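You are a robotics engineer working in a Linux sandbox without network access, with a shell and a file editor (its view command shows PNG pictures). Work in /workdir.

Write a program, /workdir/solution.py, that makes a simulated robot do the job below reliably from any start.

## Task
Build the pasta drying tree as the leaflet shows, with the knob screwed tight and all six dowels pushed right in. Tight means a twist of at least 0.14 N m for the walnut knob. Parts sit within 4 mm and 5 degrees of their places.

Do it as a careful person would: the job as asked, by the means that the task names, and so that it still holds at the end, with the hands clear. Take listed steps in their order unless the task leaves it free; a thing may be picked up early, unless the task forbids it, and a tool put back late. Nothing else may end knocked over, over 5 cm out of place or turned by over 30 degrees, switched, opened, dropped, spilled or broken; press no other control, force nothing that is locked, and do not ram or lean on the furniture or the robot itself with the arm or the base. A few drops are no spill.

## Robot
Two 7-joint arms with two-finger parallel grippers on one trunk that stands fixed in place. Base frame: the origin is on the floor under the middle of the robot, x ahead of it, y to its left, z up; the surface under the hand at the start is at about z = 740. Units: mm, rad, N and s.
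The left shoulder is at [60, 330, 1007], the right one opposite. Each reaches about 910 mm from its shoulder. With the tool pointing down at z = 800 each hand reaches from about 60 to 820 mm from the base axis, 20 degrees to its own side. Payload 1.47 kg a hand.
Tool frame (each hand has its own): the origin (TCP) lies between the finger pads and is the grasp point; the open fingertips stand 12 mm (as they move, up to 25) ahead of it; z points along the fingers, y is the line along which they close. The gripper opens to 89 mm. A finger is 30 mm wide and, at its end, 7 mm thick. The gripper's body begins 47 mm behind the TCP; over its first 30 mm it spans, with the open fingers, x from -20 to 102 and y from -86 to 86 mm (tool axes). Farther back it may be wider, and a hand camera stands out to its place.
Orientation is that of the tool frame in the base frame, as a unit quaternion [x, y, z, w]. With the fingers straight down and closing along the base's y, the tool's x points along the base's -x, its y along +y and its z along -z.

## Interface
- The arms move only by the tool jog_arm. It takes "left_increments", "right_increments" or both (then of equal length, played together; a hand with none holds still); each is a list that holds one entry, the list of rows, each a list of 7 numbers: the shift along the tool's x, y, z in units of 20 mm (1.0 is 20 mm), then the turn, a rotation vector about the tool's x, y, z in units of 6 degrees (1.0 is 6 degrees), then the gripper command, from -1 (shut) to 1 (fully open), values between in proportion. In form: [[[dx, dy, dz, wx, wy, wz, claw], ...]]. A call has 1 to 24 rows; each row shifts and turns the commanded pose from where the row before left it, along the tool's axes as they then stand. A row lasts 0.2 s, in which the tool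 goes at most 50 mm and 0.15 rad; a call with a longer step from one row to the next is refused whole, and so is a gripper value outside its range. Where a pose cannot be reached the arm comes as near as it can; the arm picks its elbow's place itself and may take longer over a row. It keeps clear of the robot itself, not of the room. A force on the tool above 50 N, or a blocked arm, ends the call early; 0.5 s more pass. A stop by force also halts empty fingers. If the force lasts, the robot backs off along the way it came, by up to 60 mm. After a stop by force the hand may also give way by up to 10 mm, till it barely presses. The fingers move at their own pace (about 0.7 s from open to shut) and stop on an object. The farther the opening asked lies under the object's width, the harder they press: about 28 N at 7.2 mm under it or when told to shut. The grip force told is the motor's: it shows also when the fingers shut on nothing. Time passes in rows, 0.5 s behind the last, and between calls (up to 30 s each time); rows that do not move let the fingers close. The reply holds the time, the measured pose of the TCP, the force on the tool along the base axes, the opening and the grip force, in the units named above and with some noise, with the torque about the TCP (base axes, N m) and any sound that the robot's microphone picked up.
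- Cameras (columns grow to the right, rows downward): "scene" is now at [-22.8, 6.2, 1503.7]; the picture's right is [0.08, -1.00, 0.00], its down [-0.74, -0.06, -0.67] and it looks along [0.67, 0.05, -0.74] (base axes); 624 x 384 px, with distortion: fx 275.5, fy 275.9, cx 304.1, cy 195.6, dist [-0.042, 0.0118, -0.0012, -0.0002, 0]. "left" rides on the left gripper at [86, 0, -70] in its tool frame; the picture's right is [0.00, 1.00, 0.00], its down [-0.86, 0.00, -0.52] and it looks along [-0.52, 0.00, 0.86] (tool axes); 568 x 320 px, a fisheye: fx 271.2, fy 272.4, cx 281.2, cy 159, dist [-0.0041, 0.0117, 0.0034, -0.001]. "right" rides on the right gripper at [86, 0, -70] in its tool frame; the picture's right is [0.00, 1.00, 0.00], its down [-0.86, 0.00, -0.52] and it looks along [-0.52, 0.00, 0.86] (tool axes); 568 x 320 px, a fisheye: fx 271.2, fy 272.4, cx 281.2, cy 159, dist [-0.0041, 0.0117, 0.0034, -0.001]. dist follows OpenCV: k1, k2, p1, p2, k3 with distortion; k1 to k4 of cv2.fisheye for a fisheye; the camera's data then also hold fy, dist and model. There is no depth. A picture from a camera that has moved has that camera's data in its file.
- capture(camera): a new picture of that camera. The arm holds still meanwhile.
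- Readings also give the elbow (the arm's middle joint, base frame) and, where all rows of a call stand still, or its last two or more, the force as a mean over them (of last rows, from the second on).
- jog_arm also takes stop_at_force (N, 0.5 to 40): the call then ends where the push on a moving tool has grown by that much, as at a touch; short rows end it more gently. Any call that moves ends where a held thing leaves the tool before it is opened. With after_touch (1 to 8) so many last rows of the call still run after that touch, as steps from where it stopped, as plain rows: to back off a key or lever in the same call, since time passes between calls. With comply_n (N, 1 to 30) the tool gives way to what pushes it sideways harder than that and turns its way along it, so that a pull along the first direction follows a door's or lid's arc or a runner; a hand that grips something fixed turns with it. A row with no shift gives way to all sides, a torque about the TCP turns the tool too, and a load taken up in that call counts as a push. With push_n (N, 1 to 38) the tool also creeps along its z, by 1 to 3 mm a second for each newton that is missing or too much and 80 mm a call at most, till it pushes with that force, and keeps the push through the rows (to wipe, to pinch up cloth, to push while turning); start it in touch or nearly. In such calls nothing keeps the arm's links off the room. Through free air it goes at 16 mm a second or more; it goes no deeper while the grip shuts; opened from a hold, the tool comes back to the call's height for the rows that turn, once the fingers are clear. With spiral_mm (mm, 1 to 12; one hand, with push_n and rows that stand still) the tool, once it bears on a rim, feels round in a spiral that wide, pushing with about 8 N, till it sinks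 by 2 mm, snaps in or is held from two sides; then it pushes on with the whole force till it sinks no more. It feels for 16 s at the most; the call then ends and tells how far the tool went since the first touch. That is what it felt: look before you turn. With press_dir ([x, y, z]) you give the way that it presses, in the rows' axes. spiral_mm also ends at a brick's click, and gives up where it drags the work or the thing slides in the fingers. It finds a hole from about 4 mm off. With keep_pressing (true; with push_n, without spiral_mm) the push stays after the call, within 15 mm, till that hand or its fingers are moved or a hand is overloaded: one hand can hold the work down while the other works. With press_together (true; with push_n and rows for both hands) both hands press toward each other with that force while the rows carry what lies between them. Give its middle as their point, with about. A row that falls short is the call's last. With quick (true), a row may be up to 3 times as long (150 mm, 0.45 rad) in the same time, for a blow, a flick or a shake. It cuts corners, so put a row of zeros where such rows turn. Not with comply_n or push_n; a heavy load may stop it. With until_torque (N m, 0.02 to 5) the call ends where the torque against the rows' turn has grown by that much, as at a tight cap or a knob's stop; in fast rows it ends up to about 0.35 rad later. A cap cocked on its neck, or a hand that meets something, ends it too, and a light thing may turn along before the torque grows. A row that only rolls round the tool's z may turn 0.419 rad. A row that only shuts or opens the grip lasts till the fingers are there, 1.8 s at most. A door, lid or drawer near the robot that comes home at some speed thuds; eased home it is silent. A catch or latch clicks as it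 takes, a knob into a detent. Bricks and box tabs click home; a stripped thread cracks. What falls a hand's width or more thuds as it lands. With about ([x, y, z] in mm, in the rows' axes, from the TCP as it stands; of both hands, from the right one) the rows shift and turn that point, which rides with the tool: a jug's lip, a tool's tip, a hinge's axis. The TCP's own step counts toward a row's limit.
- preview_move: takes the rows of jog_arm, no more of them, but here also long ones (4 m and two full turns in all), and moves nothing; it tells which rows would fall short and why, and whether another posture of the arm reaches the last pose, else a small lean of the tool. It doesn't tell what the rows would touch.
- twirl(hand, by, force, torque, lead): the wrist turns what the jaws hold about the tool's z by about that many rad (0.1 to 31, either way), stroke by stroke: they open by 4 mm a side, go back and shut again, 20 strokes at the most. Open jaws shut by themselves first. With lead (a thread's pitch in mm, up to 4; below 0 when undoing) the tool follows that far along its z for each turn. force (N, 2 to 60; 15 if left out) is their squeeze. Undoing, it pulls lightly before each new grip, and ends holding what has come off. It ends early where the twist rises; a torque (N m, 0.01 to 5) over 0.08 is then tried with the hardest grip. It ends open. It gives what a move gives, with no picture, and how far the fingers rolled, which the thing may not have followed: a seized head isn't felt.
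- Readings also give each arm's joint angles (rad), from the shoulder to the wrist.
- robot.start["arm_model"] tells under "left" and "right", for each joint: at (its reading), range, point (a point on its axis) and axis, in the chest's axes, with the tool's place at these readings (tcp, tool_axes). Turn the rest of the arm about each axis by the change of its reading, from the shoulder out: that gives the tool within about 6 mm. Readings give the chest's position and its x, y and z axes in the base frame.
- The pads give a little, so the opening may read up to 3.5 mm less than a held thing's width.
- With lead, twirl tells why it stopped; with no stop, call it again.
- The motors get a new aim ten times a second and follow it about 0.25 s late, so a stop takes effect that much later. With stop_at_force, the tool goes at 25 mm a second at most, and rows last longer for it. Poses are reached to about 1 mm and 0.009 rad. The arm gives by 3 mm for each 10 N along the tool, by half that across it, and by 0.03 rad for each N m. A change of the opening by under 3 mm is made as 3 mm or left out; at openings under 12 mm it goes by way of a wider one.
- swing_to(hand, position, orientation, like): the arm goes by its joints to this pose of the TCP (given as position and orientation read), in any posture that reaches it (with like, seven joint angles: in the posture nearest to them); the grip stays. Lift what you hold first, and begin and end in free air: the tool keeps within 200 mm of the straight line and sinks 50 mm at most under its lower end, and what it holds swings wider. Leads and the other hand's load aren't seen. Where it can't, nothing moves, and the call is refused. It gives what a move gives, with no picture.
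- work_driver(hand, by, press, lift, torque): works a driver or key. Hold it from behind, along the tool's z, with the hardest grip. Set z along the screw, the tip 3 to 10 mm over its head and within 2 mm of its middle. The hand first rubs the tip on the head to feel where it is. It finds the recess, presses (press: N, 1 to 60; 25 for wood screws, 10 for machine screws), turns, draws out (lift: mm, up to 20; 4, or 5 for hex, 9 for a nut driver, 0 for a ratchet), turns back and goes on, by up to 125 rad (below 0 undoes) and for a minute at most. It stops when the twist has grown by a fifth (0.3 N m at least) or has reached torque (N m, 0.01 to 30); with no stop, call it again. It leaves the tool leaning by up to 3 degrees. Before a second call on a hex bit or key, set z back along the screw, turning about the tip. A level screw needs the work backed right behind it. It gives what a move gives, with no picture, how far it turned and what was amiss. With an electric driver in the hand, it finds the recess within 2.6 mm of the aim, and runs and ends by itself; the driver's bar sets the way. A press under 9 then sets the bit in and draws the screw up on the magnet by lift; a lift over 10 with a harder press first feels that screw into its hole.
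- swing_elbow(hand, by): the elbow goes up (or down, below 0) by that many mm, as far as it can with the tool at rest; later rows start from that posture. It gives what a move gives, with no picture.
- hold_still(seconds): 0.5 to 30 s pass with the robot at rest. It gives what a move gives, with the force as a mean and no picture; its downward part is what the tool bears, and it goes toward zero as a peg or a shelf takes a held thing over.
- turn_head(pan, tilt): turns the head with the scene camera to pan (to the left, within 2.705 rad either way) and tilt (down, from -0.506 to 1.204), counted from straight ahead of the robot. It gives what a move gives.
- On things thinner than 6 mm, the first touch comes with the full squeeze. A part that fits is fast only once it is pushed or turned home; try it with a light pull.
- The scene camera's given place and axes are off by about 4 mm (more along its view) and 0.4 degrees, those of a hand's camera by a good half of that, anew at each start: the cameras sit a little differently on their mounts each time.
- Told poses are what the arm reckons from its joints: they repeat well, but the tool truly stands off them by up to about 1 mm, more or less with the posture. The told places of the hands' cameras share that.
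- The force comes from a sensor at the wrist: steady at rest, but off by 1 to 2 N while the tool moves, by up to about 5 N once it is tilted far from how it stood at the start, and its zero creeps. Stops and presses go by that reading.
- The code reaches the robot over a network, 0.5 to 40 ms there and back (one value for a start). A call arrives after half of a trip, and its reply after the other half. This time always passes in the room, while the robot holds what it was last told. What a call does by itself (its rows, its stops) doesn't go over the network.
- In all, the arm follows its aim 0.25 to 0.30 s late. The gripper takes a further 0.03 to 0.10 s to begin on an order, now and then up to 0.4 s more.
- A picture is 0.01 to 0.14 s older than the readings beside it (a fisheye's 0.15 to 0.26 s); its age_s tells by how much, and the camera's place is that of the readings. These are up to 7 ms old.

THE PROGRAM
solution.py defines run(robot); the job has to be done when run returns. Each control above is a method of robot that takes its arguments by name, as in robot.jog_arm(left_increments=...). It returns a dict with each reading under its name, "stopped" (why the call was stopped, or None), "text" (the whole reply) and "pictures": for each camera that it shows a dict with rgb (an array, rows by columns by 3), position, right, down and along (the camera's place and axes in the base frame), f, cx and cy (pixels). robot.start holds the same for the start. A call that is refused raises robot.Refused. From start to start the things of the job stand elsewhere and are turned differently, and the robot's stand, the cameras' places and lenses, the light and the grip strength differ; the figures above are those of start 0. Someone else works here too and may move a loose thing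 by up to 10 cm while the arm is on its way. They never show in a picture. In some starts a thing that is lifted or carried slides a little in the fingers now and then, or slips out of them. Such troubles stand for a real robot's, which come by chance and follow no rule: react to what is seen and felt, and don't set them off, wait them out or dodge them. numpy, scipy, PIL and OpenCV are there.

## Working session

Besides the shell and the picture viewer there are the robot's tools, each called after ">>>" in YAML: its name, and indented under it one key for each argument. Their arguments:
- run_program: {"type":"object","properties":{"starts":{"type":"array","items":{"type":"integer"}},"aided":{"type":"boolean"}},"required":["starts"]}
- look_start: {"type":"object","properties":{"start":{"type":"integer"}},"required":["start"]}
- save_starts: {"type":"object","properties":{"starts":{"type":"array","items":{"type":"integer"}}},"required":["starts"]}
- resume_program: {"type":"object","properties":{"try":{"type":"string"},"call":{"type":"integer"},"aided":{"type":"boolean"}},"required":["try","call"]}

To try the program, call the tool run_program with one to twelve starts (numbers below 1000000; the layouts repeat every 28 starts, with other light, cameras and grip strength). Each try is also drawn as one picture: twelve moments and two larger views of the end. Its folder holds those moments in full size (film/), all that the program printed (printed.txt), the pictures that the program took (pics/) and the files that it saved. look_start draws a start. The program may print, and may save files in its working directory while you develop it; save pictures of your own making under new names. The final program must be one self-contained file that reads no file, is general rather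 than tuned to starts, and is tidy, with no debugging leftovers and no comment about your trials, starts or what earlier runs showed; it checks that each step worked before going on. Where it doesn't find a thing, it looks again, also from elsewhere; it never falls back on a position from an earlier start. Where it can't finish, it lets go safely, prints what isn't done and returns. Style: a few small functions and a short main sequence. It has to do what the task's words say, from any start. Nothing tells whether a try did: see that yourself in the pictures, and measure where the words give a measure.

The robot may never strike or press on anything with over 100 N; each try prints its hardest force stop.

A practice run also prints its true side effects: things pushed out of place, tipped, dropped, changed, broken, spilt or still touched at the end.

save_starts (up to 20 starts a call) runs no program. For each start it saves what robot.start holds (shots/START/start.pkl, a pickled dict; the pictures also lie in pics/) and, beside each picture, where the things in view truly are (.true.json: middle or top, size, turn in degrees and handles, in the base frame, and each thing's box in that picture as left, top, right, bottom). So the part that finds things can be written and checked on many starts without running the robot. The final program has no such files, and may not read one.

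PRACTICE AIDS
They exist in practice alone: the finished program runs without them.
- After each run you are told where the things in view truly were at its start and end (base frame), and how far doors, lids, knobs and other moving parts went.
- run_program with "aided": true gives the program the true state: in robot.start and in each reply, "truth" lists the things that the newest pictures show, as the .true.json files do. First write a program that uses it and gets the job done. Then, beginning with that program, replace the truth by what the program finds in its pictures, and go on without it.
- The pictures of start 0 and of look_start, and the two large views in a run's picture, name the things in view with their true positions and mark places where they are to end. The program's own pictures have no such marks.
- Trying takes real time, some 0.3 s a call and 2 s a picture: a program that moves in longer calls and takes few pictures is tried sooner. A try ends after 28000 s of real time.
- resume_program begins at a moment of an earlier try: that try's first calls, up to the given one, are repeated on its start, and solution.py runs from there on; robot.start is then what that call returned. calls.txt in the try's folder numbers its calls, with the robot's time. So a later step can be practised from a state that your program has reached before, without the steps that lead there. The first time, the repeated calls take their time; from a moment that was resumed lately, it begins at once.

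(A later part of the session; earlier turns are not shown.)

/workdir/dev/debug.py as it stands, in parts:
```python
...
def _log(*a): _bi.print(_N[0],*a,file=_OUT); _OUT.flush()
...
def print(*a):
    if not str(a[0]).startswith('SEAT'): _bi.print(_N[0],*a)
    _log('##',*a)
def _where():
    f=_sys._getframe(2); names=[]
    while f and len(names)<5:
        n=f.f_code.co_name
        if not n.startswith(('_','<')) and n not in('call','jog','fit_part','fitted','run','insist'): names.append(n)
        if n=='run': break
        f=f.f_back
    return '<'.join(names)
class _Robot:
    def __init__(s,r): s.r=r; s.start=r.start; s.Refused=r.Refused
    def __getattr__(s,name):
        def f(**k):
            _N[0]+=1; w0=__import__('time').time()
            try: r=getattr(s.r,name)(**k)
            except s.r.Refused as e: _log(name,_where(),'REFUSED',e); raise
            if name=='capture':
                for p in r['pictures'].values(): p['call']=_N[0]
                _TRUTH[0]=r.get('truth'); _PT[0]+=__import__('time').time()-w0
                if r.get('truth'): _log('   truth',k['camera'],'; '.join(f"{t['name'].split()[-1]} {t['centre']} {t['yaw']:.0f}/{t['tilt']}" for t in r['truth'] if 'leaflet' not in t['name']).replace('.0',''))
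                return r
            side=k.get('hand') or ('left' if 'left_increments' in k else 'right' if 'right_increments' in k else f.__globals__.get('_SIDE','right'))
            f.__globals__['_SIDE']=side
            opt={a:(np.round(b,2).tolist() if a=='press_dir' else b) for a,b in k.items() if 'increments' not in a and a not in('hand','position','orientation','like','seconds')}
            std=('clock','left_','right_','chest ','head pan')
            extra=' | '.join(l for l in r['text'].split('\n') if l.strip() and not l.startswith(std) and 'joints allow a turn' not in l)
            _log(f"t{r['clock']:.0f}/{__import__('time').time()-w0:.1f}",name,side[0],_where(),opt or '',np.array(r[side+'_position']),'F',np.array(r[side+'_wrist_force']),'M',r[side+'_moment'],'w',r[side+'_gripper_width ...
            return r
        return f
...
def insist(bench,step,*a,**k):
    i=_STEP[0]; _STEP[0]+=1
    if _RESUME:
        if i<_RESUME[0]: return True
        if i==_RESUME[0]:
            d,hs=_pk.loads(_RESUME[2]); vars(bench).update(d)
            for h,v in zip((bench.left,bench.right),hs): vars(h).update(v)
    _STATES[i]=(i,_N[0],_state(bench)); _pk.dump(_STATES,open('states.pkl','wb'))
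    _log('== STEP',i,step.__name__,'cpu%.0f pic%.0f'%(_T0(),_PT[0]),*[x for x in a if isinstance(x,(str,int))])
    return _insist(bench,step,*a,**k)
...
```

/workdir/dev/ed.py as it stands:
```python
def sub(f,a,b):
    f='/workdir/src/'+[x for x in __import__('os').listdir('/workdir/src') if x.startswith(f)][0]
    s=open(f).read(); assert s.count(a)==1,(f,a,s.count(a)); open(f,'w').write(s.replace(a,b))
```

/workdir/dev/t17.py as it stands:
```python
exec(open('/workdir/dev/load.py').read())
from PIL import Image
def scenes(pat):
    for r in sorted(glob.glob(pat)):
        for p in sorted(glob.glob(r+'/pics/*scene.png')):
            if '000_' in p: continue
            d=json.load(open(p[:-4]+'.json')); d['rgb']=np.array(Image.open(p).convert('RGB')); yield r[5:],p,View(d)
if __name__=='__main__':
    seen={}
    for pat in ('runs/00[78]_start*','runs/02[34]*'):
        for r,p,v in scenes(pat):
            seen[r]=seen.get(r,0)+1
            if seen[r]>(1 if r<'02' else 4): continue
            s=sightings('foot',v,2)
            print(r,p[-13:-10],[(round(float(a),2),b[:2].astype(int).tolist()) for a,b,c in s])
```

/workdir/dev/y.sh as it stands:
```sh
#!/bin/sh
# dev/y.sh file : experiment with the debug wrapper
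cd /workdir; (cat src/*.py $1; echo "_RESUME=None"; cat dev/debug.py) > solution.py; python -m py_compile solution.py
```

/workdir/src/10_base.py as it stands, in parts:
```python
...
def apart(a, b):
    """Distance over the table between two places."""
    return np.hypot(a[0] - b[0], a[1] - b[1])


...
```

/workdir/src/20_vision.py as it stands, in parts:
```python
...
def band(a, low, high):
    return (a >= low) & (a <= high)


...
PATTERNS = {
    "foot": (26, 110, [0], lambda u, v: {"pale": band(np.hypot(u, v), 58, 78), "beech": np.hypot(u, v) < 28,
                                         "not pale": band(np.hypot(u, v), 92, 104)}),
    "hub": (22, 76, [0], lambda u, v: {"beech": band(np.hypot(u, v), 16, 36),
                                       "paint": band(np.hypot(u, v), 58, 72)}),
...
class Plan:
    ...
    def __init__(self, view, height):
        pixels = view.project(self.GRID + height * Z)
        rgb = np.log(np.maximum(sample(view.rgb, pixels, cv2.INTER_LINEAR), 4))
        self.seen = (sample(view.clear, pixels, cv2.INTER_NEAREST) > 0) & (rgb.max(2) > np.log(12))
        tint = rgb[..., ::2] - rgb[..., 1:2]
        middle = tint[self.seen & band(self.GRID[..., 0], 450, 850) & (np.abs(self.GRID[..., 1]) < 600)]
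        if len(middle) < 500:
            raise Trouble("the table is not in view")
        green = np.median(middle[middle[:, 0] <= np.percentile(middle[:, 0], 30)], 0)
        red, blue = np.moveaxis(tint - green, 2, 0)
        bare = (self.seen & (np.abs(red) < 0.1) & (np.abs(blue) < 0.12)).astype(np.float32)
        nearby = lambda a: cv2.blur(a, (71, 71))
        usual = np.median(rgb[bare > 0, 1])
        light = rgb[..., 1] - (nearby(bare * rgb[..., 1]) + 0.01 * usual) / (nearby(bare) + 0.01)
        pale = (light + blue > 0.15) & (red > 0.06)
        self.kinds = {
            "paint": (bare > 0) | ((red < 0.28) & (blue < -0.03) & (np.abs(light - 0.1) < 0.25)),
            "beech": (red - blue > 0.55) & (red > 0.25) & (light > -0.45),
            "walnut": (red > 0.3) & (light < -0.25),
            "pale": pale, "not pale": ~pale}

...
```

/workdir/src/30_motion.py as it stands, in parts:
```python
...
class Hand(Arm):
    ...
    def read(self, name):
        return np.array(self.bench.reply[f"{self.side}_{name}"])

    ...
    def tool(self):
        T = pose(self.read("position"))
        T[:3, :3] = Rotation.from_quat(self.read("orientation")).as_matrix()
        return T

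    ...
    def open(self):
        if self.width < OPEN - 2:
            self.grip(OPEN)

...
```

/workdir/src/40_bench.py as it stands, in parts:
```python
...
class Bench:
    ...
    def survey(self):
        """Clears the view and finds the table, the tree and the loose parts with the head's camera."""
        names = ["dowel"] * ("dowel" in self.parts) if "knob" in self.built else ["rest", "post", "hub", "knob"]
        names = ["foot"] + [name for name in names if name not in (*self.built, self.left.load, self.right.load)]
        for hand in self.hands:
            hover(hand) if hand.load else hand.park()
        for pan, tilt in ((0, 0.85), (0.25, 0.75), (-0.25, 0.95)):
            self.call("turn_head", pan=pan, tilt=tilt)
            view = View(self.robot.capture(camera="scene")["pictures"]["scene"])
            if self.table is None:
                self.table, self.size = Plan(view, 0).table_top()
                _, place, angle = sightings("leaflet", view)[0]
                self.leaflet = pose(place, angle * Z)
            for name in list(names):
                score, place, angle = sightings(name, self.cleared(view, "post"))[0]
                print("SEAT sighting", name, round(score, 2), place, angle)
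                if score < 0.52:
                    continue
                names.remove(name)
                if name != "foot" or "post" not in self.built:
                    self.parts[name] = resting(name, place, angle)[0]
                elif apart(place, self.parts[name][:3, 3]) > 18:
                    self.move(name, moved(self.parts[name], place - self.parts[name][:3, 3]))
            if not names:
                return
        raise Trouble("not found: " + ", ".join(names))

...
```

View /workdir/dev/a.png

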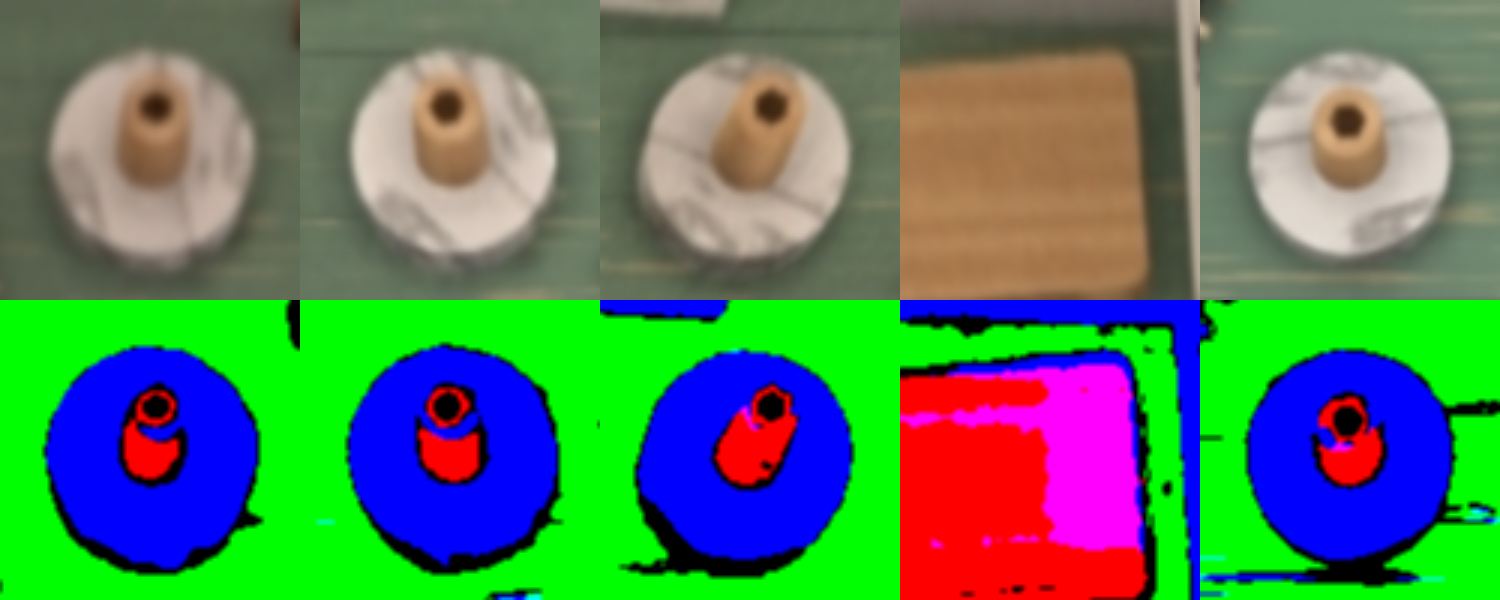

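```bash
cd /workdir; python - <<'E'
import sys; sys.path.insert(0,'dev')
from ed import sub
sub('20','''    "foot": (26, 110, [0], lambda u, v: {"pale": band(np.hypot(u, v), 58, 78), "beech": np.hypot(u, v) < 28,
                                         "not pale": band(np.hypot(u, v), 92, 104)}),
''','''    "foot": (26, 110, [0], lambda u, v: {"white": band(np.hypot(u, v), 58, 78), "not white": np.hypot(u, v) < 24,
                                         "not pale": band(np.hypot(u, v), 92, 104)}),
''')
sub('20','''        self.kinds = {
''','''        beech = (red - blue > 0.55) & (red > 0.25) & (light > -0.45)
        self.kinds = {
''')
sub('20','''            "beech": (red - blue > 0.55) & (red > 0.25) & (light > -0.45),
            "walnut": (red > 0.3) & (light < -0.25),
            "pale": pale, "not pale": ~pale}''','''            "beech": beech, "walnut": (red > 0.3) & (light < -0.25),
            "pale": pale, "not pale": ~pale, "white": pale & ~beech, "not white": beech | ~pale}''')
sub('40','''        for pan, tilt in ((0, 0.85), (0.25, 0.75), (-0.25, 0.95)):''','''        for pan, tilt, enough in ((0, 0.85, 0.55), (0.25, 0.75, 0.5), (-0.25, 0.95, 0.45), (0, 0.85, 0.35)):''')
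sub('40','score < 0.52','score < enough')
s=open('dev/debug.py').read()
s=s.replace('''            _N[0]+=1; w0''','''            if _BENCH and name in('jog_arm','swing_to'):
                for h in _BENCH[0].hands:
                    _HELD[h.side]=_HELD.get(h.side,0)+1 if h.load else 0
                    plan=[d for d in _DROPS if d[0]==h.load]
                    if plan and _HELD[h.side]==1 and plan[0][1]==0: _DROPS.remove(plan[0]); _HELD[h.side]=1000
                    elif plan and _HELD[h.side]==plan[0][1]:
                        _DROPS.remove(plan[0])
                        for claw in (2*(h.width+8)/89-1,-1):
                            _N[0]+=1; r=s.r.jog_arm(**{h.side+'_increments':[[[0,0,0,0,0,0,min(1,claw)]]*4]})
                        _log('## INJECTED DROP',h.load,_where(),h.tool[:3,3]); _bi.print(_N[0],'INJECTED DROP',h.load,h.tool[:3,3].round())
                        return r
            _N[0]+=1; w0''')
s=s.replace("class _Robot:","_BENCH=[]; _HELD={}; _DROPS=[]\nclass _Robot:")
s=s.replace("    i=_STEP[0]; _STEP[0]+=1\n","    i=_STEP[0]; _STEP[0]+=1; _BENCH[:]=[bench]\n    if i==1 and '_DROP_PLAN' in globals(): _DROPS.extend(_DROP_PLAN(bench))\n")
open('dev/debug.py','w').write(s)
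E
python dev/t17.py | awk '{print $1,$3,$6}' | sort -u -k1,1 | paste -sd' ' | tr -d '[(,'
cat > dev/e7.py <<'E'

def _DROP_PLAN(b):
    key=int(b.parts['foot'][0,3]//1000*0+np.argmin([apart(b.parts['foot'][:3,3],p) for p in ((627,-56),(598,57),(688,64),(674,-326),(827,-46),(435,24))]))
    return [[('knob',2),('dowel',2),('dowel',0),('dowel',4)],
            [('knob',3),('knob',0),('dowel',3),('dowel',5)],
            [('post',3),('knob',6),('dowel',6),('dowel',3)],
            [('hub',3),('knob',2),('knob',2),('dowel',4)],
            [('hub',4),('dowel',7),('dowel',3)],
            [('post',4),('knob',8),('dowel',9),('dowel',4)]][key]
E
dev/y.sh dev/e7.py
```

```text
007_start0 0.94 0.28 007_start1 0.91 0.28 007_start10 0.99 0.29 007_start11 0.96 0.28 007_start2 0.89 0.28 007_start3 0.98 0.28 007_start4 0.99 0.31 007_start5 1.0 0.28 007_start6 0.99 0.33 007_start7 1.0 0.27 007_start8 0.88 0.28 007_start9 0.99 0.28 008_start13 0.99 0.29 008_start14 0.91 0.29 008_start17 0.93 0.27 008_start19 1.0 0.28 008_start20 0.98 0.32 008_start21 0.98 0.27 008_start22 0.97 0.28 008_start23 0.94 0.26 008_start25 0.99 0.29 023_start113 0.95 0.29 023_start119 0.98 0.28 023_start122 0.97 0.29 023_start129 0.95 0.27 023_start132 0.98 0.35 023_start135 0.96 0.27 024_start0 0.93 0.3 024_start2 0.89 0.29 024_start3 0.98 0.28 024_start8 0.88 0.28
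```

>>> run_program:
  starts: [2,0,7,20,17,10]
  aided: true

```text
start 2: the program ran to its end; ended at 642 s after 273 calls; force stops 4, the hardest at 78 N; side effects: none; picture: runs/025_start2/film.png
truly, at the start (base frame, mm): marble foot middle [627.0, -56.0, 772.0], turned -87.0 degrees; beech post middle [610.0, -445.0, 753.0], turned 108.0 degrees; six-sided hub middle [760.0, -340.0, 758.0], turned 20.0 degrees; birch dowel middle [499.0, 172.0, 757.0], turned 11.0 degrees; birch dowel middle [538.0, 180.0, 757.0], turned 11.0 degrees; birch dowel middle [577.0, 187.0, 757.0], turned 11.0 degrees; birch dowel middle [618.0, 195.0, 757.0], turned -169.0 degrees; birch dowel middle [656.0, 202.0, 757.0], turned 11.0 degrees; birch dowel middle [695.0, 209.0, 757.0], turned 11.0 degrees; walnut knob middle [748.0, -191.0, 758.0], turned 55.0 degrees; dowel rest middle [598.0, 191.0, 748.0], turned -79.0 degrees
truly, at the end (base frame, mm): marble foot middle [521.0, -176.0, 772.0], turned -68.0 degrees; beech post middle [646.0, -313.0, 768.0], turned -116.0 degrees; six-sided hub middle [587.0, -432.0, 781.0], turned -23.0 degrees; birch dowel middle [499.0, 172.0, 757.0], turned 11.0 degrees; birch dowel middle [538.0, 180.0, 757.0], turned 11.0 degrees; birch dowel middle [577.0, 187.0, 757.0], turned 11.0 degrees; birch dowel middle [618.0, 195.0, 757.0], turned -169.0 degrees; birch dowel middle [656.0, 202.0, 757.0], turned 11.0 degrees; birch dowel middle [695.0, 209.0, 757.0], turned 11.0 degrees; walnut knob middle [571.0, -464.0, 785.0], turned 150.0 degrees
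96 INJECTED DROP knob [ 748. -192.  843.]
96 Setback: the knob has slipped out of the fingers
230 Setback: the knob does not run down its thread
237 Setback: the right arm was stopped: stopped (right hand): the force on the tool passed its limit at 54 N (the readings are from after the stop); the commanded pose is now the measured one
242 Setback: the right arm was stopped: stopped (right hand): the force on the tool passed its limit at 61 N (the readings are from after the stop); the commanded pose is now the measured one
247 Setback: the right arm was stopped: stopped (right hand): the force on the tool passed its limit at 78 N (the readings are from after the stop); the commanded pose is now the measured one
252 Setback: the right arm was stopped: stopped (right hand): the force on the tool passed its limit at 70 N (the readings are from after the stop); the commanded pose is now the measured one
258 Setback: the knob has slipped out of the fingers
273 Not done: knob, dowels

start 0: the program ran to its end; ended at 748 s after 344 calls; force stops 0; side effects: none; picture: runs/025_start0/film.png
truly, at the start (base frame, mm): marble foot middle [598.0, 57.0, 772.0], turned -100.0 degrees; beech post middle [647.0, -217.0, 753.0], turned 102.0 degrees; six-sided hub middle [780.0, -83.0, 758.0], turned 51.0 degrees; birch dowel middle [562.0, 335.0, 757.0], turned -5.0 degrees; birch dowel middle [602.0, 332.0, 757.0], turned -5.0 degrees; birch dowel middle [642.0, 328.0, 757.0], turned -5.0 degrees; birch dowel middle [683.0, 325.0, 757.0], turned 175.0 degrees; birch dowel middle [721.0, 321.0, 757.0], turned -5.0 degrees; birch dowel middle [761.0, 318.0, 757.0], turned -5.0 degrees; walnut knob middle [734.0, -250.0, 758.0], turned -46.0 degrees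; dowel rest middle [662.0, 326.0, 748.0], turned -95.0 degrees
truly, at the end (base frame, mm): marble foot middle [598.0, 57.0, 772.0], turned -100.0 degrees; beech post middle [744.0, -477.0, 753.0], turned 90.0 degrees; six-sided hub middle [780.0, -83.0, 758.0], turned 51.0 degrees; birch dowel middle [562.0, 335.0, 757.0], turned -5.0 degrees; birch dowel middle [602.0, 332.0, 757.0], turned -5.0 degrees; birch dowel middle [642.0, 328.0, 757.0], turned -5.0 degrees; birch dowel middle [683.0, 325.0, 757.0], turned 175.0 degrees; birch dowel middle [721.0, 321.0, 757.0], turned -5.0 degrees; birch dowel middle [761.0, 318.0, 757.0], turned -5.0 degrees; walnut knob middle [734.0, -250.0, 758.0], turned -46.0 degrees
65 Setback: the post does not go home
119 Setback: the post does not go home
172 Setback: the post does not go home
223 Setback: the post does not go home
274 Setback: the post does not go home
325 Setback: the post does not go home
344 Not done: post, hub, knob, dowels

start 7: the program ran to its end; ended at 138 s after 99 calls; force stops 0; side effects: none; picture: runs/025_start7/film.png
truly, at the start (base frame, mm): marble foot middle [688.0, 64.0, 772.0], turned 154.0 degrees; beech post middle [420.0, -115.0, 753.0], turned 89.0 degrees; six-sided hub middle [469.0, 153.0, 758.0], turned -175.0 degrees; birch dowel middle [568.0, 425.0, 757.0], turned -30.0 degrees; birch dowel middle [603.0, 405.0, 757.0], turned -30.0 degrees; birch dowel middle [637.0, 386.0, 757.0], turned -30.0 degrees; birch dowel middle [673.0, 365.0, 757.0], turned 150.0 degrees; birch dowel middle [707.0, 346.0, 757.0], turned -30.0 degrees; birch dowel middle [742.0, 326.0, 757.0], turned -30.0 degrees; walnut knob middle [622.0, -250.0, 758.0],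 turned 87.0 degrees; dowel rest middle [655.0, 375.0, 748.0], turned -120.0 degrees
truly, at the end (base frame, mm): marble foot middle [688.0, 64.0, 772.0], turned 154.0 degrees; beech post middle [633.0, -55.0, 753.0], turned 32.0 degrees; six-sided hub middle [469.0, 153.0, 758.0], turned -175.0 degrees; birch dowel middle [568.0, 425.0, 757.0], turned -30.0 degrees; birch dowel middle [603.0, 405.0, 757.0], turned -30.0 degrees; birch dowel middle [637.0, 386.0, 757.0], turned -30.0 degrees; birch dowel middle [673.0, 365.0, 757.0], turned 150.0 degrees; birch dowel middle [707.0, 346.0, 757.0], turned -30.0 degrees; birch dowel middle [742.0, 326.0, 757.0], turned -30.0 degrees; walnut knob middle [622.0, -250.0, 758.0], turned 87.0 degrees
30 INJECTED DROP post [536. -41. 844.]
30 Setback: the post has slipped out of the fingers
43 Setback: the left hand cannot get there
55 Setback: the left hand cannot get there
67 Setback: the left hand cannot get there
79 Setback: the left hand cannot get there
91 Setback: the left hand cannot get there
99 Not done: post, hub, knob, dowels

start 20: the program ran to its end; ended at 645 s after 424 calls; force stops 0; side effects: tree knob is still touched; picture: runs/025_start20/film.png
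truly, at the start (base frame, mm): marble foot middle [674.0, -326.0, 772.0], turned 149.0 degrees; beech post middle [487.0, -472.0, 753.0], turned 81.0 degrees; six-sided hub middle [565.0, -44.0, 758.0], turned -176.0 degrees; birch dowel middle [543.0, 133.0, 757.0], turned 1.0 degrees; birch dowel middle [583.0, 134.0, 757.0], turned 1.0 degrees; birch dowel middle [623.0, 134.0, 757.0], turned 1.0 degrees; birch dowel middle [664.0, 135.0, 757.0], turned -179.0 degrees; birch dowel middle [703.0, 136.0, 757.0], turned 1.0 degrees; birch dowel middle [743.0, 137.0, 757.0], turned 1.0 degrees; walnut knob middle [573.0, -503.0, 758.0], turned 112.0 degrees; dowel rest middle [643.0, 135.0, 748.0], turned -89.0 degrees
truly, at the end (base frame, mm): marble foot middle [504.0, -190.0, 772.0], turned 156.0 degrees; beech post middle [504.0, -190.0, 922.0], turned 98.0 degrees; six-sided hub middle [505.0, -190.0, 1052.0], turned -142.0 degrees; birch dowel middle [543.0, 133.0, 757.0], turned 1.0 degrees; birch dowel middle [583.0, 134.0, 757.0], turned 1.0 degrees; birch dowel middle [623.0, 134.0, 757.0], turned 1.0 degrees; birch dowel middle [664.0, 135.0, 757.0], turned -179.0 degrees; birch dowel middle [703.0, 136.0, 757.0], turned 1.0 degrees; birch dowel middle [743.0, 137.0, 757.0], turned 1.0 degrees; walnut knob middle [559.0, -470.0, 789.0], turned 24.0 degrees; dowel rest middle [643.0, 135.0, 748.0], turned -89.0 degrees
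67 Setback: the post does not go home
129 INJECTED DROP hub [ 540. -203.  861.]
129 Setback: the hub has slipped out of the fingers
160 Setback: it found no way there; nothing moved
175 Setback: not found: knob
225 Setback: the knob is not where it was
253 INJECTED DROP knob [ 573. -503.  844.]
253 Setback: the knob has slipped out of the fingers
281 INJECTED DROP knob [ 573. -502.  843.]
281 Setback: the knob has slipped out of the fingers
398 Setback: it found no way there; nothing moved
401 Setback: it found no way there; nothing moved
404 Setback: it found no way there; nothing moved
407 Setback: it found no way there; nothing moved
410 Setback: it found no way there; nothing moved
413 Setback: it found no way there; nothing moved
416 Setback: it found no way there; nothing moved
419 Setback: it found no way there; nothing moved
422 Setback: it found no way there; nothing moved
424 Not done: knob, dowels

start 17: the program ran to its end; ended at 346 s after 182 calls; force stops 0; side effects: none; picture: runs/025_start17/film.png
truly, at the start (base frame, mm): marble foot middle [827.0, -46.0, 772.0], turned 100.0 degrees; beech post middle [590.0, -317.0, 753.0], turned 85.0 degrees; six-sided hub middle [650.0, -22.0, 758.0], turned 177.0 degrees; birch dowel middle [592.0, 323.0, 757.0], turned -29.0 degrees; birch dowel middle [627.0, 304.0, 757.0], turned -29.0 degrees; birch dowel middle [662.0, 284.0, 757.0], turned -29.0 degrees; birch dowel middle [698.0, 264.0, 757.0], turned 151.0 degrees; birch dowel middle [732.0, 246.0, 757.0], turned -29.0 degrees; birch dowel middle [767.0, 227.0, 757.0], turned -29.0 degrees; walnut knob middle [700.0, -442.0, 758.0], turned 90.0 degrees; dowel rest middle [680.0, 274.0, 748.0], turned -119.0 degrees
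truly, at the end (base frame, mm): marble foot middle [826.0, -46.0, 772.0], turned 100.0 degrees; beech post middle [973.0, -275.0, 753.0], turned 71.0 degrees; six-sided hub middle [650.0, -22.0, 758.0], turned 177.0 degrees; birch dowel middle [592.0, 323.0, 757.0], turned -29.0 degrees; birch dowel middle [627.0, 304.0, 757.0], turned -29.0 degrees; birch dowel middle [662.0, 284.0, 757.0], turned -29.0 degrees; birch dowel middle [698.0, 264.0, 757.0], turned 151.0 degrees; birch dowel middle [732.0, 246.0, 757.0], turned -29.0 degrees; birch dowel middle [767.0, 227.0, 757.0], turned -29.0 degrees; walnut knob middle [700.0, -442.0, 758.0], turned 90.0 degrees
61 Setback: the post does not go home
115 Setback: the post does not go home
130 Setback: it found no way there; nothing moved
144 Setback: it found no way there; nothing moved
158 Setback: it found no way there; nothing moved
172 Setback: the post has slipped out of the fingers
182 Not done: post, hub, knob, dowels

start 10: the program ran to its end; ended at 1618 s after 1022 calls; force stops 0; side effects: none; picture: runs/025_start10/film.png
truly, at the start (base frame, mm): marble foot middle [435.0, 24.0, 772.0], turned 3.0 degrees; beech post middle [469.0, -276.0, 753.0], turned 101.0 degrees; six-sided hub middle [684.0, -312.0, 758.0], turned -122.0 degrees; birch dowel middle [455.0, 311.0, 757.0], turned -31.0 degrees; birch dowel middle [489.0, 290.0, 757.0], turned -31.0 degrees; birch dowel middle [523.0, 269.0, 757.0], turned -31.0 degrees; birch dowel middle [559.0, 247.0, 757.0], turned 149.0 degrees; birch dowel middle [592.0, 227.0, 757.0], turned -31.0 degrees; birch dowel middle [626.0, 206.0, 757.0], turned -31.0 degrees; walnut knob middle [643.0, -43.0, 758.0], turned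 -173.0 degrees; dowel rest middle [541.0, 258.0, 748.0], turned -121.0 degrees
truly, at the end (base frame, mm): marble foot middle [506.0, -182.0, 772.0], turned 56.0 degrees; beech post middle [506.0, -182.0, 922.0], turned -5.0 degrees; six-sided hub middle [506.0, -182.0, 1052.0], turned -68.0 degrees; birch dowel middle [576.0, -92.0, 1062.0], turned 114.0 degrees; birch dowel middle [437.0, -271.0, 1062.0], turned -67.0 degrees; birch dowel middle [462.0, -78.0, 1064.0], turned 170.0 degrees; birch dowel middle [394.0, -167.0, 1062.0], turned 111.0 degrees; birch dowel middle [618.0, -198.0, 1062.0], turned -69.0 degrees; birch dowel middle [550.0, -286.0, 1062.0], turned -6.0 degrees; walnut knob middle [506.0, -182.0, 1088.0], turned 55.0 degrees
30 INJECTED DROP post [ 556. -189.  927.]
30 Setback: the post has slipped out of the fingers
126 INJECTED DROP knob [ 561. -470.  803.]
126 Setback: the knob has slipped out of the fingers
160 Setback: the knob has slipped out of the fingers
281 Setback: it found no way there; nothing moved
292 INJECTED DROP dowel [560.  11. 790.]
292 Setback: the dowel has slipped out of the fingers
332 INJECTED DROP dowel [ 448.   52. 1100.]
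332 Setback: the dowel has slipped out of the fingers
785 Setback: the dowel is not where it was
910 Setback: the dowel is not where it was
1022 The drying tree is built.
```

```bash
cd /workdir; dev/lt 025_start0 12 48 | cut -c1-220; grep -h "SEAT post" runs/025*/log.txt | head -30
```

```text
12    truth scene foot [598, 57, 772] -100/0; post [647, -217, 753] 102/90; hub [780, -83, 758] 51/0; knob [734, -250, 758] -46/0
12 ## SEAT sighting foot 0.93 [597.5  55.  740. ] 0.0
12 ## SEAT sighting rest 0.96 [667.5 332.5 740. ] 86.0
12 ## SEAT sighting post 0.94 [ 645.  -207.5  740. ] 102.0
12 ## SEAT sighting hub 0.85 [782.5 -82.5 740. ] 0.0
12 ## SEAT sighting knob 0.85 [ 737.5 -247.5  740. ] 0.0
12 == STEP 1 push_on cpu3 pic1 post
16    truth right foot [598, 57, 772] -100/0; post [647, -217, 753] 102/90; hub [780, -83, 758] 51/0; knob [734, -250, 758] -46/0
16    FIT 0 post find<pick_up<take<push_on share 0.99 mid [ 647.6 -218.1  753. ] moved [  2.6 -10.6   0. ] [-0.  -0.   0.4]
19    truth right foot [598, 57, 772] -100/0; post [647, -217, 753] 102/90; hub [780, -83, 758] 51/0; knob [734, -250, 758] -46/0
19    FIT 1 post find<pick_up<take<push_on share 0.99 mid [ 647.6 -217.6  753.1] moved [0.  0.5 0.1] [ 0.   0.  -0.1]
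20 t26/1.5 jog_arm r grip<pick_up<take<push_on  [ 638.3 -176.5  867.7] F [ 0.2  0.4 -0.2] M [-0.06, 0.02, 0.01] w 50.0  
21 t28/1.3 jog_arm r go<pick_up<take<push_on  [ 636.6 -167.3  809.3] F [-0.2  0.5  0.1] M [-0.07, -0.02, 0.0] w 50.0  
22 t30/2.3 jog_arm r go<pick_up<take<push_on {'stop_at_force': 7} [ 635.5 -160.5  767.7] F [0.2 0.  0.2] M [0.0, 0.04, 0.01] w 50.0  
23    truth right foot [598, 57, 772] -100/0; post [647, -217, 753] 102/90; hub [780, -83, 758] 51/0; knob [734, -250, 758] -46/0
23    FIT 2 post find<pick_up<take<push_on share 0.99 mid [ 647.7 -218.1  752.9] moved [ 0.1 -0.5 -0.2] [-0. -0.  0.]
24 t32/1.9 jog_arm r grip<pick_up<take<push_on  [ 635.4 -160.6  768.2] F [ 1.3 -0.1  2.3] M [0.02, 0.03, 0.01] w 30.0  
25 t34/2.3 jog_arm r go<pick_up<take<push_on  [ 635.1 -161.2  837.7] F [ 0.  -0.1 -1.2] M [0.07, 0.02, 0.0] w 30.0  
26    truth right foot [598, 57, 772] -100/0; post [647, -217, 823] 30/90; hub [780, -83, 758] 51/0; knob [734, -250, 758] -46/0
26    FIT 3 post check_load<pick_up<take<push_on share 0.37 mid [ 646.9 -216.1  822.2] moved [-2.6 -0.4  0.7] [ 0.3 -0.2  0.4]
26    FIT 4 post check_load<pick_up<take<push_on share 0.52 mid [ 647.4 -218.4  822.2] moved [-0.2 -0.4  0.3] [0.2 0.1 0.3]
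26    FIT 5 post check_load<pick_up<take<push_on share 0.22 mid [ 647.1 -217.1  822.2] moved [-1.6 -0.4  0.6] [  0.3 -12.    0.3]
26    FIT 6 post check_load<pick_up<take<push_on share 0.16 mid [ 648.4 -220.8  832.6] moved [ 0.7 -0.1  1.3] [-0.2 -0.8 -0.4]
26    FIT 7 post check_load<pick_up<take<push_on share 0.57 mid [ 646.7 -215.5  822.2] moved [-3.1 -0.5  0.6] [ 0.2 11.7  0.4]
26    FIT 8 post check_load<pick_up<take<push_on share 0.52 mid [ 647.4 -218.6  822.2] moved [-0.  -0.4  0.3] [ 0.2 12.1  0.3]
26    FIT 9 post check_load<pick_up<take<push_on share 0.61 mid [ 646.3 -213.3  822.2] moved [-5.3 -0.4 -7.6] [ 0.3 -0.2  0.4]
26    FIT 10 post check_load<pick_up<take<push_on share 0.48 mid [ 646.7 -215.4  822.2] moved [-3.3 -0.3 -7.8] [0.3 0.1 0.3]
31    truth right foot [598, 57, 772] -100/0; post [670, -69, 966] 60/0; hub [780, -83, 758] 51/0; knob [734, -250, 758] -46/0
31    FIT 11 post check_load<hold_over<push_on share 0.99 mid [670.5 -68.  965.6] moved [ 3.3  0.1 -0.7] [-0.1  0.2 -0.1]
31    FIT 12 post check_load<hold_over<push_on share 0.96 mid [670.5 -68.  965.1] moved [ 2.9  0.1 -0.5] [-0.   0.3 -0.1]
31    FIT 13 foot find<hold_over<push_on share 0.68 mid [599.6  56.6 771.9] moved [ 2.1  1.6 -0.1] [-0.  -0.  11.5]
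31    FIT 14 foot find<hold_over<push_on share 0.68 mid [599.6  56.7 771.9] moved [ 4.6 -3.3 -0.1] [-0.  -0.  11.6]
31    FIT 15 foot find<hold_over<push_on share 0.92 mid [599.5  56.8 771.9] moved [ 4.5 -3.2 -0.1] [-0.  -0.   0.8]
37    truth right foot [598, 57, 772] -100/0; post [489, 148, 962] 30/0; hub [780, -83, 758] 51/0; knob [734, -250, 758] -46/0
37    FIT 16 post check_load<hold_over<push_on share 0.75 mid [489.5 149.2 959.2] moved [-2.6 -0.5  0.1] [ 0.2 -0.3 -0.1]
37    FIT 17 post check_load<hold_over<push_on share 0.73 mid [489.5 149.1 959.6] moved [-2.2 -0.5 -0. ] [ 0.2 -0.3 -0.1]
37    FIT 18 foot find<hold_over<push_on share 1.00 mid [599.   57.2 772. ] moved [-0.5  0.4  0.1] [-0.   0.  -0.5]
38 t49/1.7 jog_arm r go<hold_over<push_on  [475.4 143.4 927.5] F [ 0.7 -0.1 -1. ] M [-0.01, 0.08, 0.05] w 29.6  
39 t52/2.8 jog_arm r go<hold_over<push_on  [584.5  51.7 928. ] F [ 0.5 -0.4 -1.1] M [0.0, 0.06, 0.08] w 29.6  
40    truth right foot [598, 57, 772] -100/0; post [598, 56, 984] 29/0; hub [780, -83, 758] 51/0; knob [734, -250, 758] -46/0
40    FIT 19 post check_load<hold_over<push_on share 0.69 mid [598.4  57.5 982.1] moved [0.  0.1 0. ] [-0.   0.  -0.1]
40    FIT 20 post check_load<hold_over<push_on share 0.76 mid [598.4  57.5 980.6] moved [-1.5 -0.   0.4] [0.  0.1 0. ]
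41 t53/1.6 jog_arm r go<hold_over<push_on  [584.7  51.3 913.2] F [ 0.7 -0.3 -1.1] M [0.0, 0.08, 0.08] w 29.6  
42 t71/25.2 jog_arm r press<push_on {'push_n': 20, 'press_dir': [-0.97, -0.0, 0.26], 'spiral_mm': 4} [584.7  54.1 901.4] F [-1.9 -5.4  8.8] M [-0.35, 0.14, 0.03] w 25.9  the right tool went since the first touc
43 t72/2.0 hold_still r push_on  [584.7  54.1 901.4] F [-1.7 -5.4  8.6] M [-0.34, 0.13, 0.03] w 25.9  
43 ## SEAT post [-1.3 -1.2 32.1] [ 0.4  0.4 -2.1]
44 t74/2.5 jog_arm r go<push_on  [584.3  57.3 922.3] F [ 0.7 -0.6 -0.9] M [0.01, 0.08, 0.1] w 25.9  
47    truth right foot [598, 57, 772] -100/0; post [493, 151, 968] 50/2; hub [780, -83, 758] 51/0; knob [734, -250, 758] -46/0
47    FIT 21 post check_load<hold_over<push_on share 0.59 mid [494.2 151.8 959.5] moved [-1.2  0.7  3.3] [-0.2 -1.9 -0.1]
47    FIT 22 post check_load<hold_over<push_on share 0.70 mid [494.3 151.8 958.8] moved [-1.9  0.7  3.6] [-0.2 -1.9 -0.1]
47    FIT 23 foot find<hold_over<push_on share 0.99 mid [598.7  57.5 772.1] moved [-0.3  0.3  0.1] [ 0.  -0.  -0.4]
48 t78/1.8 jog_arm r go<hold_over<push_on  [476.9 145.1 932.3] F [ 0.6 -0.2 -0.7] M [-0.02, 0.13, 0.06] w 25.9  
43 ## SEAT post [-1.3 -1.2 32.1] [ 0.4  0.4 -2.1]
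53 ## SEAT post [ 1.3  1.5 24.5] [-0.8  1.3 -0. ]
64 ## SEAT post [ 1.6  0.5 27.2] [-0.6  0.7  1.2]
96 ## SEAT post [ 4.2 -0.2 34.6] [ 0.4  2.3 -1.1]
107 ## SEAT post [-0.8  2.5 31.8] [ 0.2  2.  -0.2]
118 ## SEAT post [ 1.4  1.5 25.8] [ 0.9  2.1 -1. ]
150 ## SEAT post [-2.1  0.1 26.1] [0.4 2.4 0.8]
161 ## SEAT post [ -2.5 -10.3  16.2] [ 0.   0.4 -0.4]
171 ## SEAT post [-3.1 -0.9 25.9] [ 0.2  0.8 -0.3]
202 ## SEAT post [-0.9 -0.9 36. ] [ 1.3  2.1 -2.6]
212 ## SEAT post [-10.3  -0.7  32.3] [-0.4  0.8  0.3]
222 ## SEAT post [-6.6 -0.8 20.9] [-1.6  1.8  0.9]
251 ## SEAT post [-2.6 -9.4 21.2] [0.4 0.2 2.6]
263 ## SEAT post [-6.3 -0.8 18.2] [-0.1  0.9 -0.9]
273 ## SEAT post [ 6.   5.4 19.6] [ 0.6  0.8 -0. ]
302 ## SEAT post [-5.9 -8.4 18.5] [-0.   0.3  3.6]
314 ## SEAT post [-0.8 -0.4 23.1] [ 1.   1.5 -1. ]
324 ## SEAT post [-4.8 -0.6 22. ] [ 0.2 -0.3 -0.3]
72 ## SEAT post [-0.5 -0.5 -1.9] [-0.5  0.6  0.7]
38 ## SEAT post [-4.6  0.7 34.5] [-0.3  1.9 -4.1]
49 ## SEAT post [-3.4  0.4 38.4] [-1.4  1.8  2.7]
60 ## SEAT post [-5.9  0.3 23.5] [-0.8  0.5 -0.1]
92 ## SEAT post [-4.9 -0.4 26.3] [-0.8  1.5 -0.3]
103 ## SEAT post [ 3.1  7.7 28. ] [0.7 1.1 0.1]
114 ## SEAT post [-8.5 -1.2 24.8] [-1.3  1.6  1.7]
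43 ## SEAT post [ 0.3  1.  -1.5] [-0.7  0.  -0.8]
43 ## SEAT post [ 0.3 -0.2 33.5] [0.1 0.5 2.2]
55 ## SEAT post [-0.1 -0.4 32.1] [0.8 0.6 3.2]
66 ## SEAT post [-0.8 -0.5 31.7] [-0.1  1.5  2.8]
95 ## SEAT post [ 1.8  0.3 34.2] [-0.2  3.   0.1]
```

```bash
cd /workdir; for r in runs/00[78]_start* runs/023* runs/025*; do [ -f $r/log.txt ] && echo $r $(awk '/STEP 1/{f=1} /SEAT post|STEP 2/{f=0} f' $r/log.txt | grep -o " w [0-9.]*" | awk '$2<40{printf "%s ",$2}' | cut -c1-90); done; diff /tmp/src_023/30_motion.py src/30_motion.py; dev/lt 025_start0 26 37 | head -3; grep "swing_to" runs/025_start0/log.txt | sed -n 14,24p | cut -c1-170
```

```text
runs/023_start113 30.0 30.0 30.0 30.0 30.0 30.0 30.0 30.0 30.0 30.0 30.0 30.0 30.0 0.0 0.0 0.0 0.0 0.0
runs/023_start119 30.0 30.0 30.0 30.0 30.0 30.0 30.0 30.0 30.0 30.0 30.0 30.0 30.0 30.0 30.0 0.0 0.0 0.0 0.0
runs/023_start122 30.1 30.1 30.1 30.1 30.1 30.1 30.1 30.1 30.1 30.1 30.1 30.1 30.1 30.1
runs/023_start129 30.1 30.1 30.1 30.1 30.1 30.1 30.1 30.1 30.1 30.1 30.1 30.1 30.1 30.1 30.1
runs/023_start132 29.9 29.9 29.9 29.9 29.9 29.9 29.9 29.9 29.9 29.9 29.9 29.9 29.9 29.9 0.0 0.0 0.0 0.0 0.0
runs/023_start135 30.1 30.1 30.1 30.1 30.1 30.1 30.1 30.1 30.1 30.1 30.1 30.1 30.1 30.1
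runs/025_start0 30.0 30.0 30.0 30.0 30.0 30.0 29.6 29.6 29.6 29.6 29.6 29.6 29.6 29.6 25.9 25.9
runs/025_start10 29.9 29.9 29.9 29.9 22.0 22.0 22.0 22.0 22.0 22.0 29.9 29.9 29.9 29.9 29.9 29.9 29.9 29.9
runs/025_start17 30.0 30.0 30.0 30.0 29.6 29.6 29.6 29.6 29.6 29.6 29.6 29.6 25.8 25.8
runs/025_start2 30.0 30.0 30.0 30.0 30.0 30.0 30.0 30.0 30.0 30.0 30.0 30.0 30.0 30.0 30.0
runs/025_start20 30.0 30.0 30.0 30.0 30.0 30.0 30.0 30.0 30.0 30.0 29.7 29.7 29.7 29.7 29.7
runs/025_start7 30.0 30.0 30.0 22.1 22.1 22.1 22.1 22.1 22.1 22.1 22.1
121a122,125
>     def other(self):
>         return self.bench.left if self is self.bench.right else self.bench.right
> 
>     @property
26    truth right foot [598, 57, 772] -100/0; post [647, -217, 823] 30/90; hub [780, -83, 758] 51/0; knob [734, -250, 758] -46/0
26    FIT 3 post check_load<pick_up<take<push_on share 0.37 mid [ 646.9 -216.1  822.2] moved [-2.6 -0.4  0.7] [ 0.3 -0.2  0.4]
26    FIT 4 post check_load<pick_up<take<push_on share 0.52 mid [ 647.4 -218.4  822.2] moved [-0.2 -0.4  0.3] [0.2 0.1 0.3]
29 t40/1.9 swing_to r travel<hold_over<push_on  [662.6 -81.6 908.4] F [ 0.7  0.  -0.6] M [-0.1, 0.09, 0.09] w 30.0  
32 t42/1.8 swing_to r travel<hold_over<push_on  [665.6  30.8 969. ] F [ 0.5  0.3 -0.2] M [-0.12, 0.1, 0.06] w 29.6  
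33 t44/1.8 swing_to r travel<hold_over<push_on  [637.5 102.8 985.8] F [ 1.  -0.6 -0.5] M [-0.07, 0.09, 0.16] w 29.6  
34 t45/1.6 swing_to r travel<hold_over<push_on  [574.1 141.9 960.4] F [ 0.7 -0.3 -0.7] M [-0.03, 0.08, 0.1] w 29.6  
35 t46/2.3 swing_to r travel<hold_over<push_on  [475.4 143.1 905.5] F [ 0.7 -0.4 -0.8] M [-0.01, 0.1, 0.09] w 29.6  
45 t75/1.5 swing_to r travel<hold_over<push_on  [477.3 144.8 909.7] F [ 1.1 -0.8 -0.7] M [0.0, 0.14, 0.16] w 25.9  
55 t105/1.6 swing_to r travel<hold_over<push_on  [475.  146.3 915.7] F [ 0.8 -0.8 -1.3] M [0.02, 0.07, 0.15] w 25.9  
68 t139/1.2 swing_to l travel<park<survey  [ 329.5  619.8 1079.9] F [0.1 0.1 0.3] M [-0.03, 0.02, 0.0] w 88.8  
70 t141/1.5 swing_to r travel<hover<survey  [ 690.1  -43.5 1034.5] F [ 0.6 -0.9 -1.5] M [0.03, 0.01, 0.14] w 25.9  
71 t143/1.8 swing_to r travel<hover<survey  [ 816.6 -122.1 1030.4] F [ 0.1 -0.6 -1.3] M [0.04, 0.04, 0.09] w 25.9  
72 t144/1.8 swing_to r travel<hover<survey  [ 875.8 -280.7 1035.2] F [ 0.3 -0.4 -1.4] M [0.02, 0.07, 0.03] w 25.9  
```

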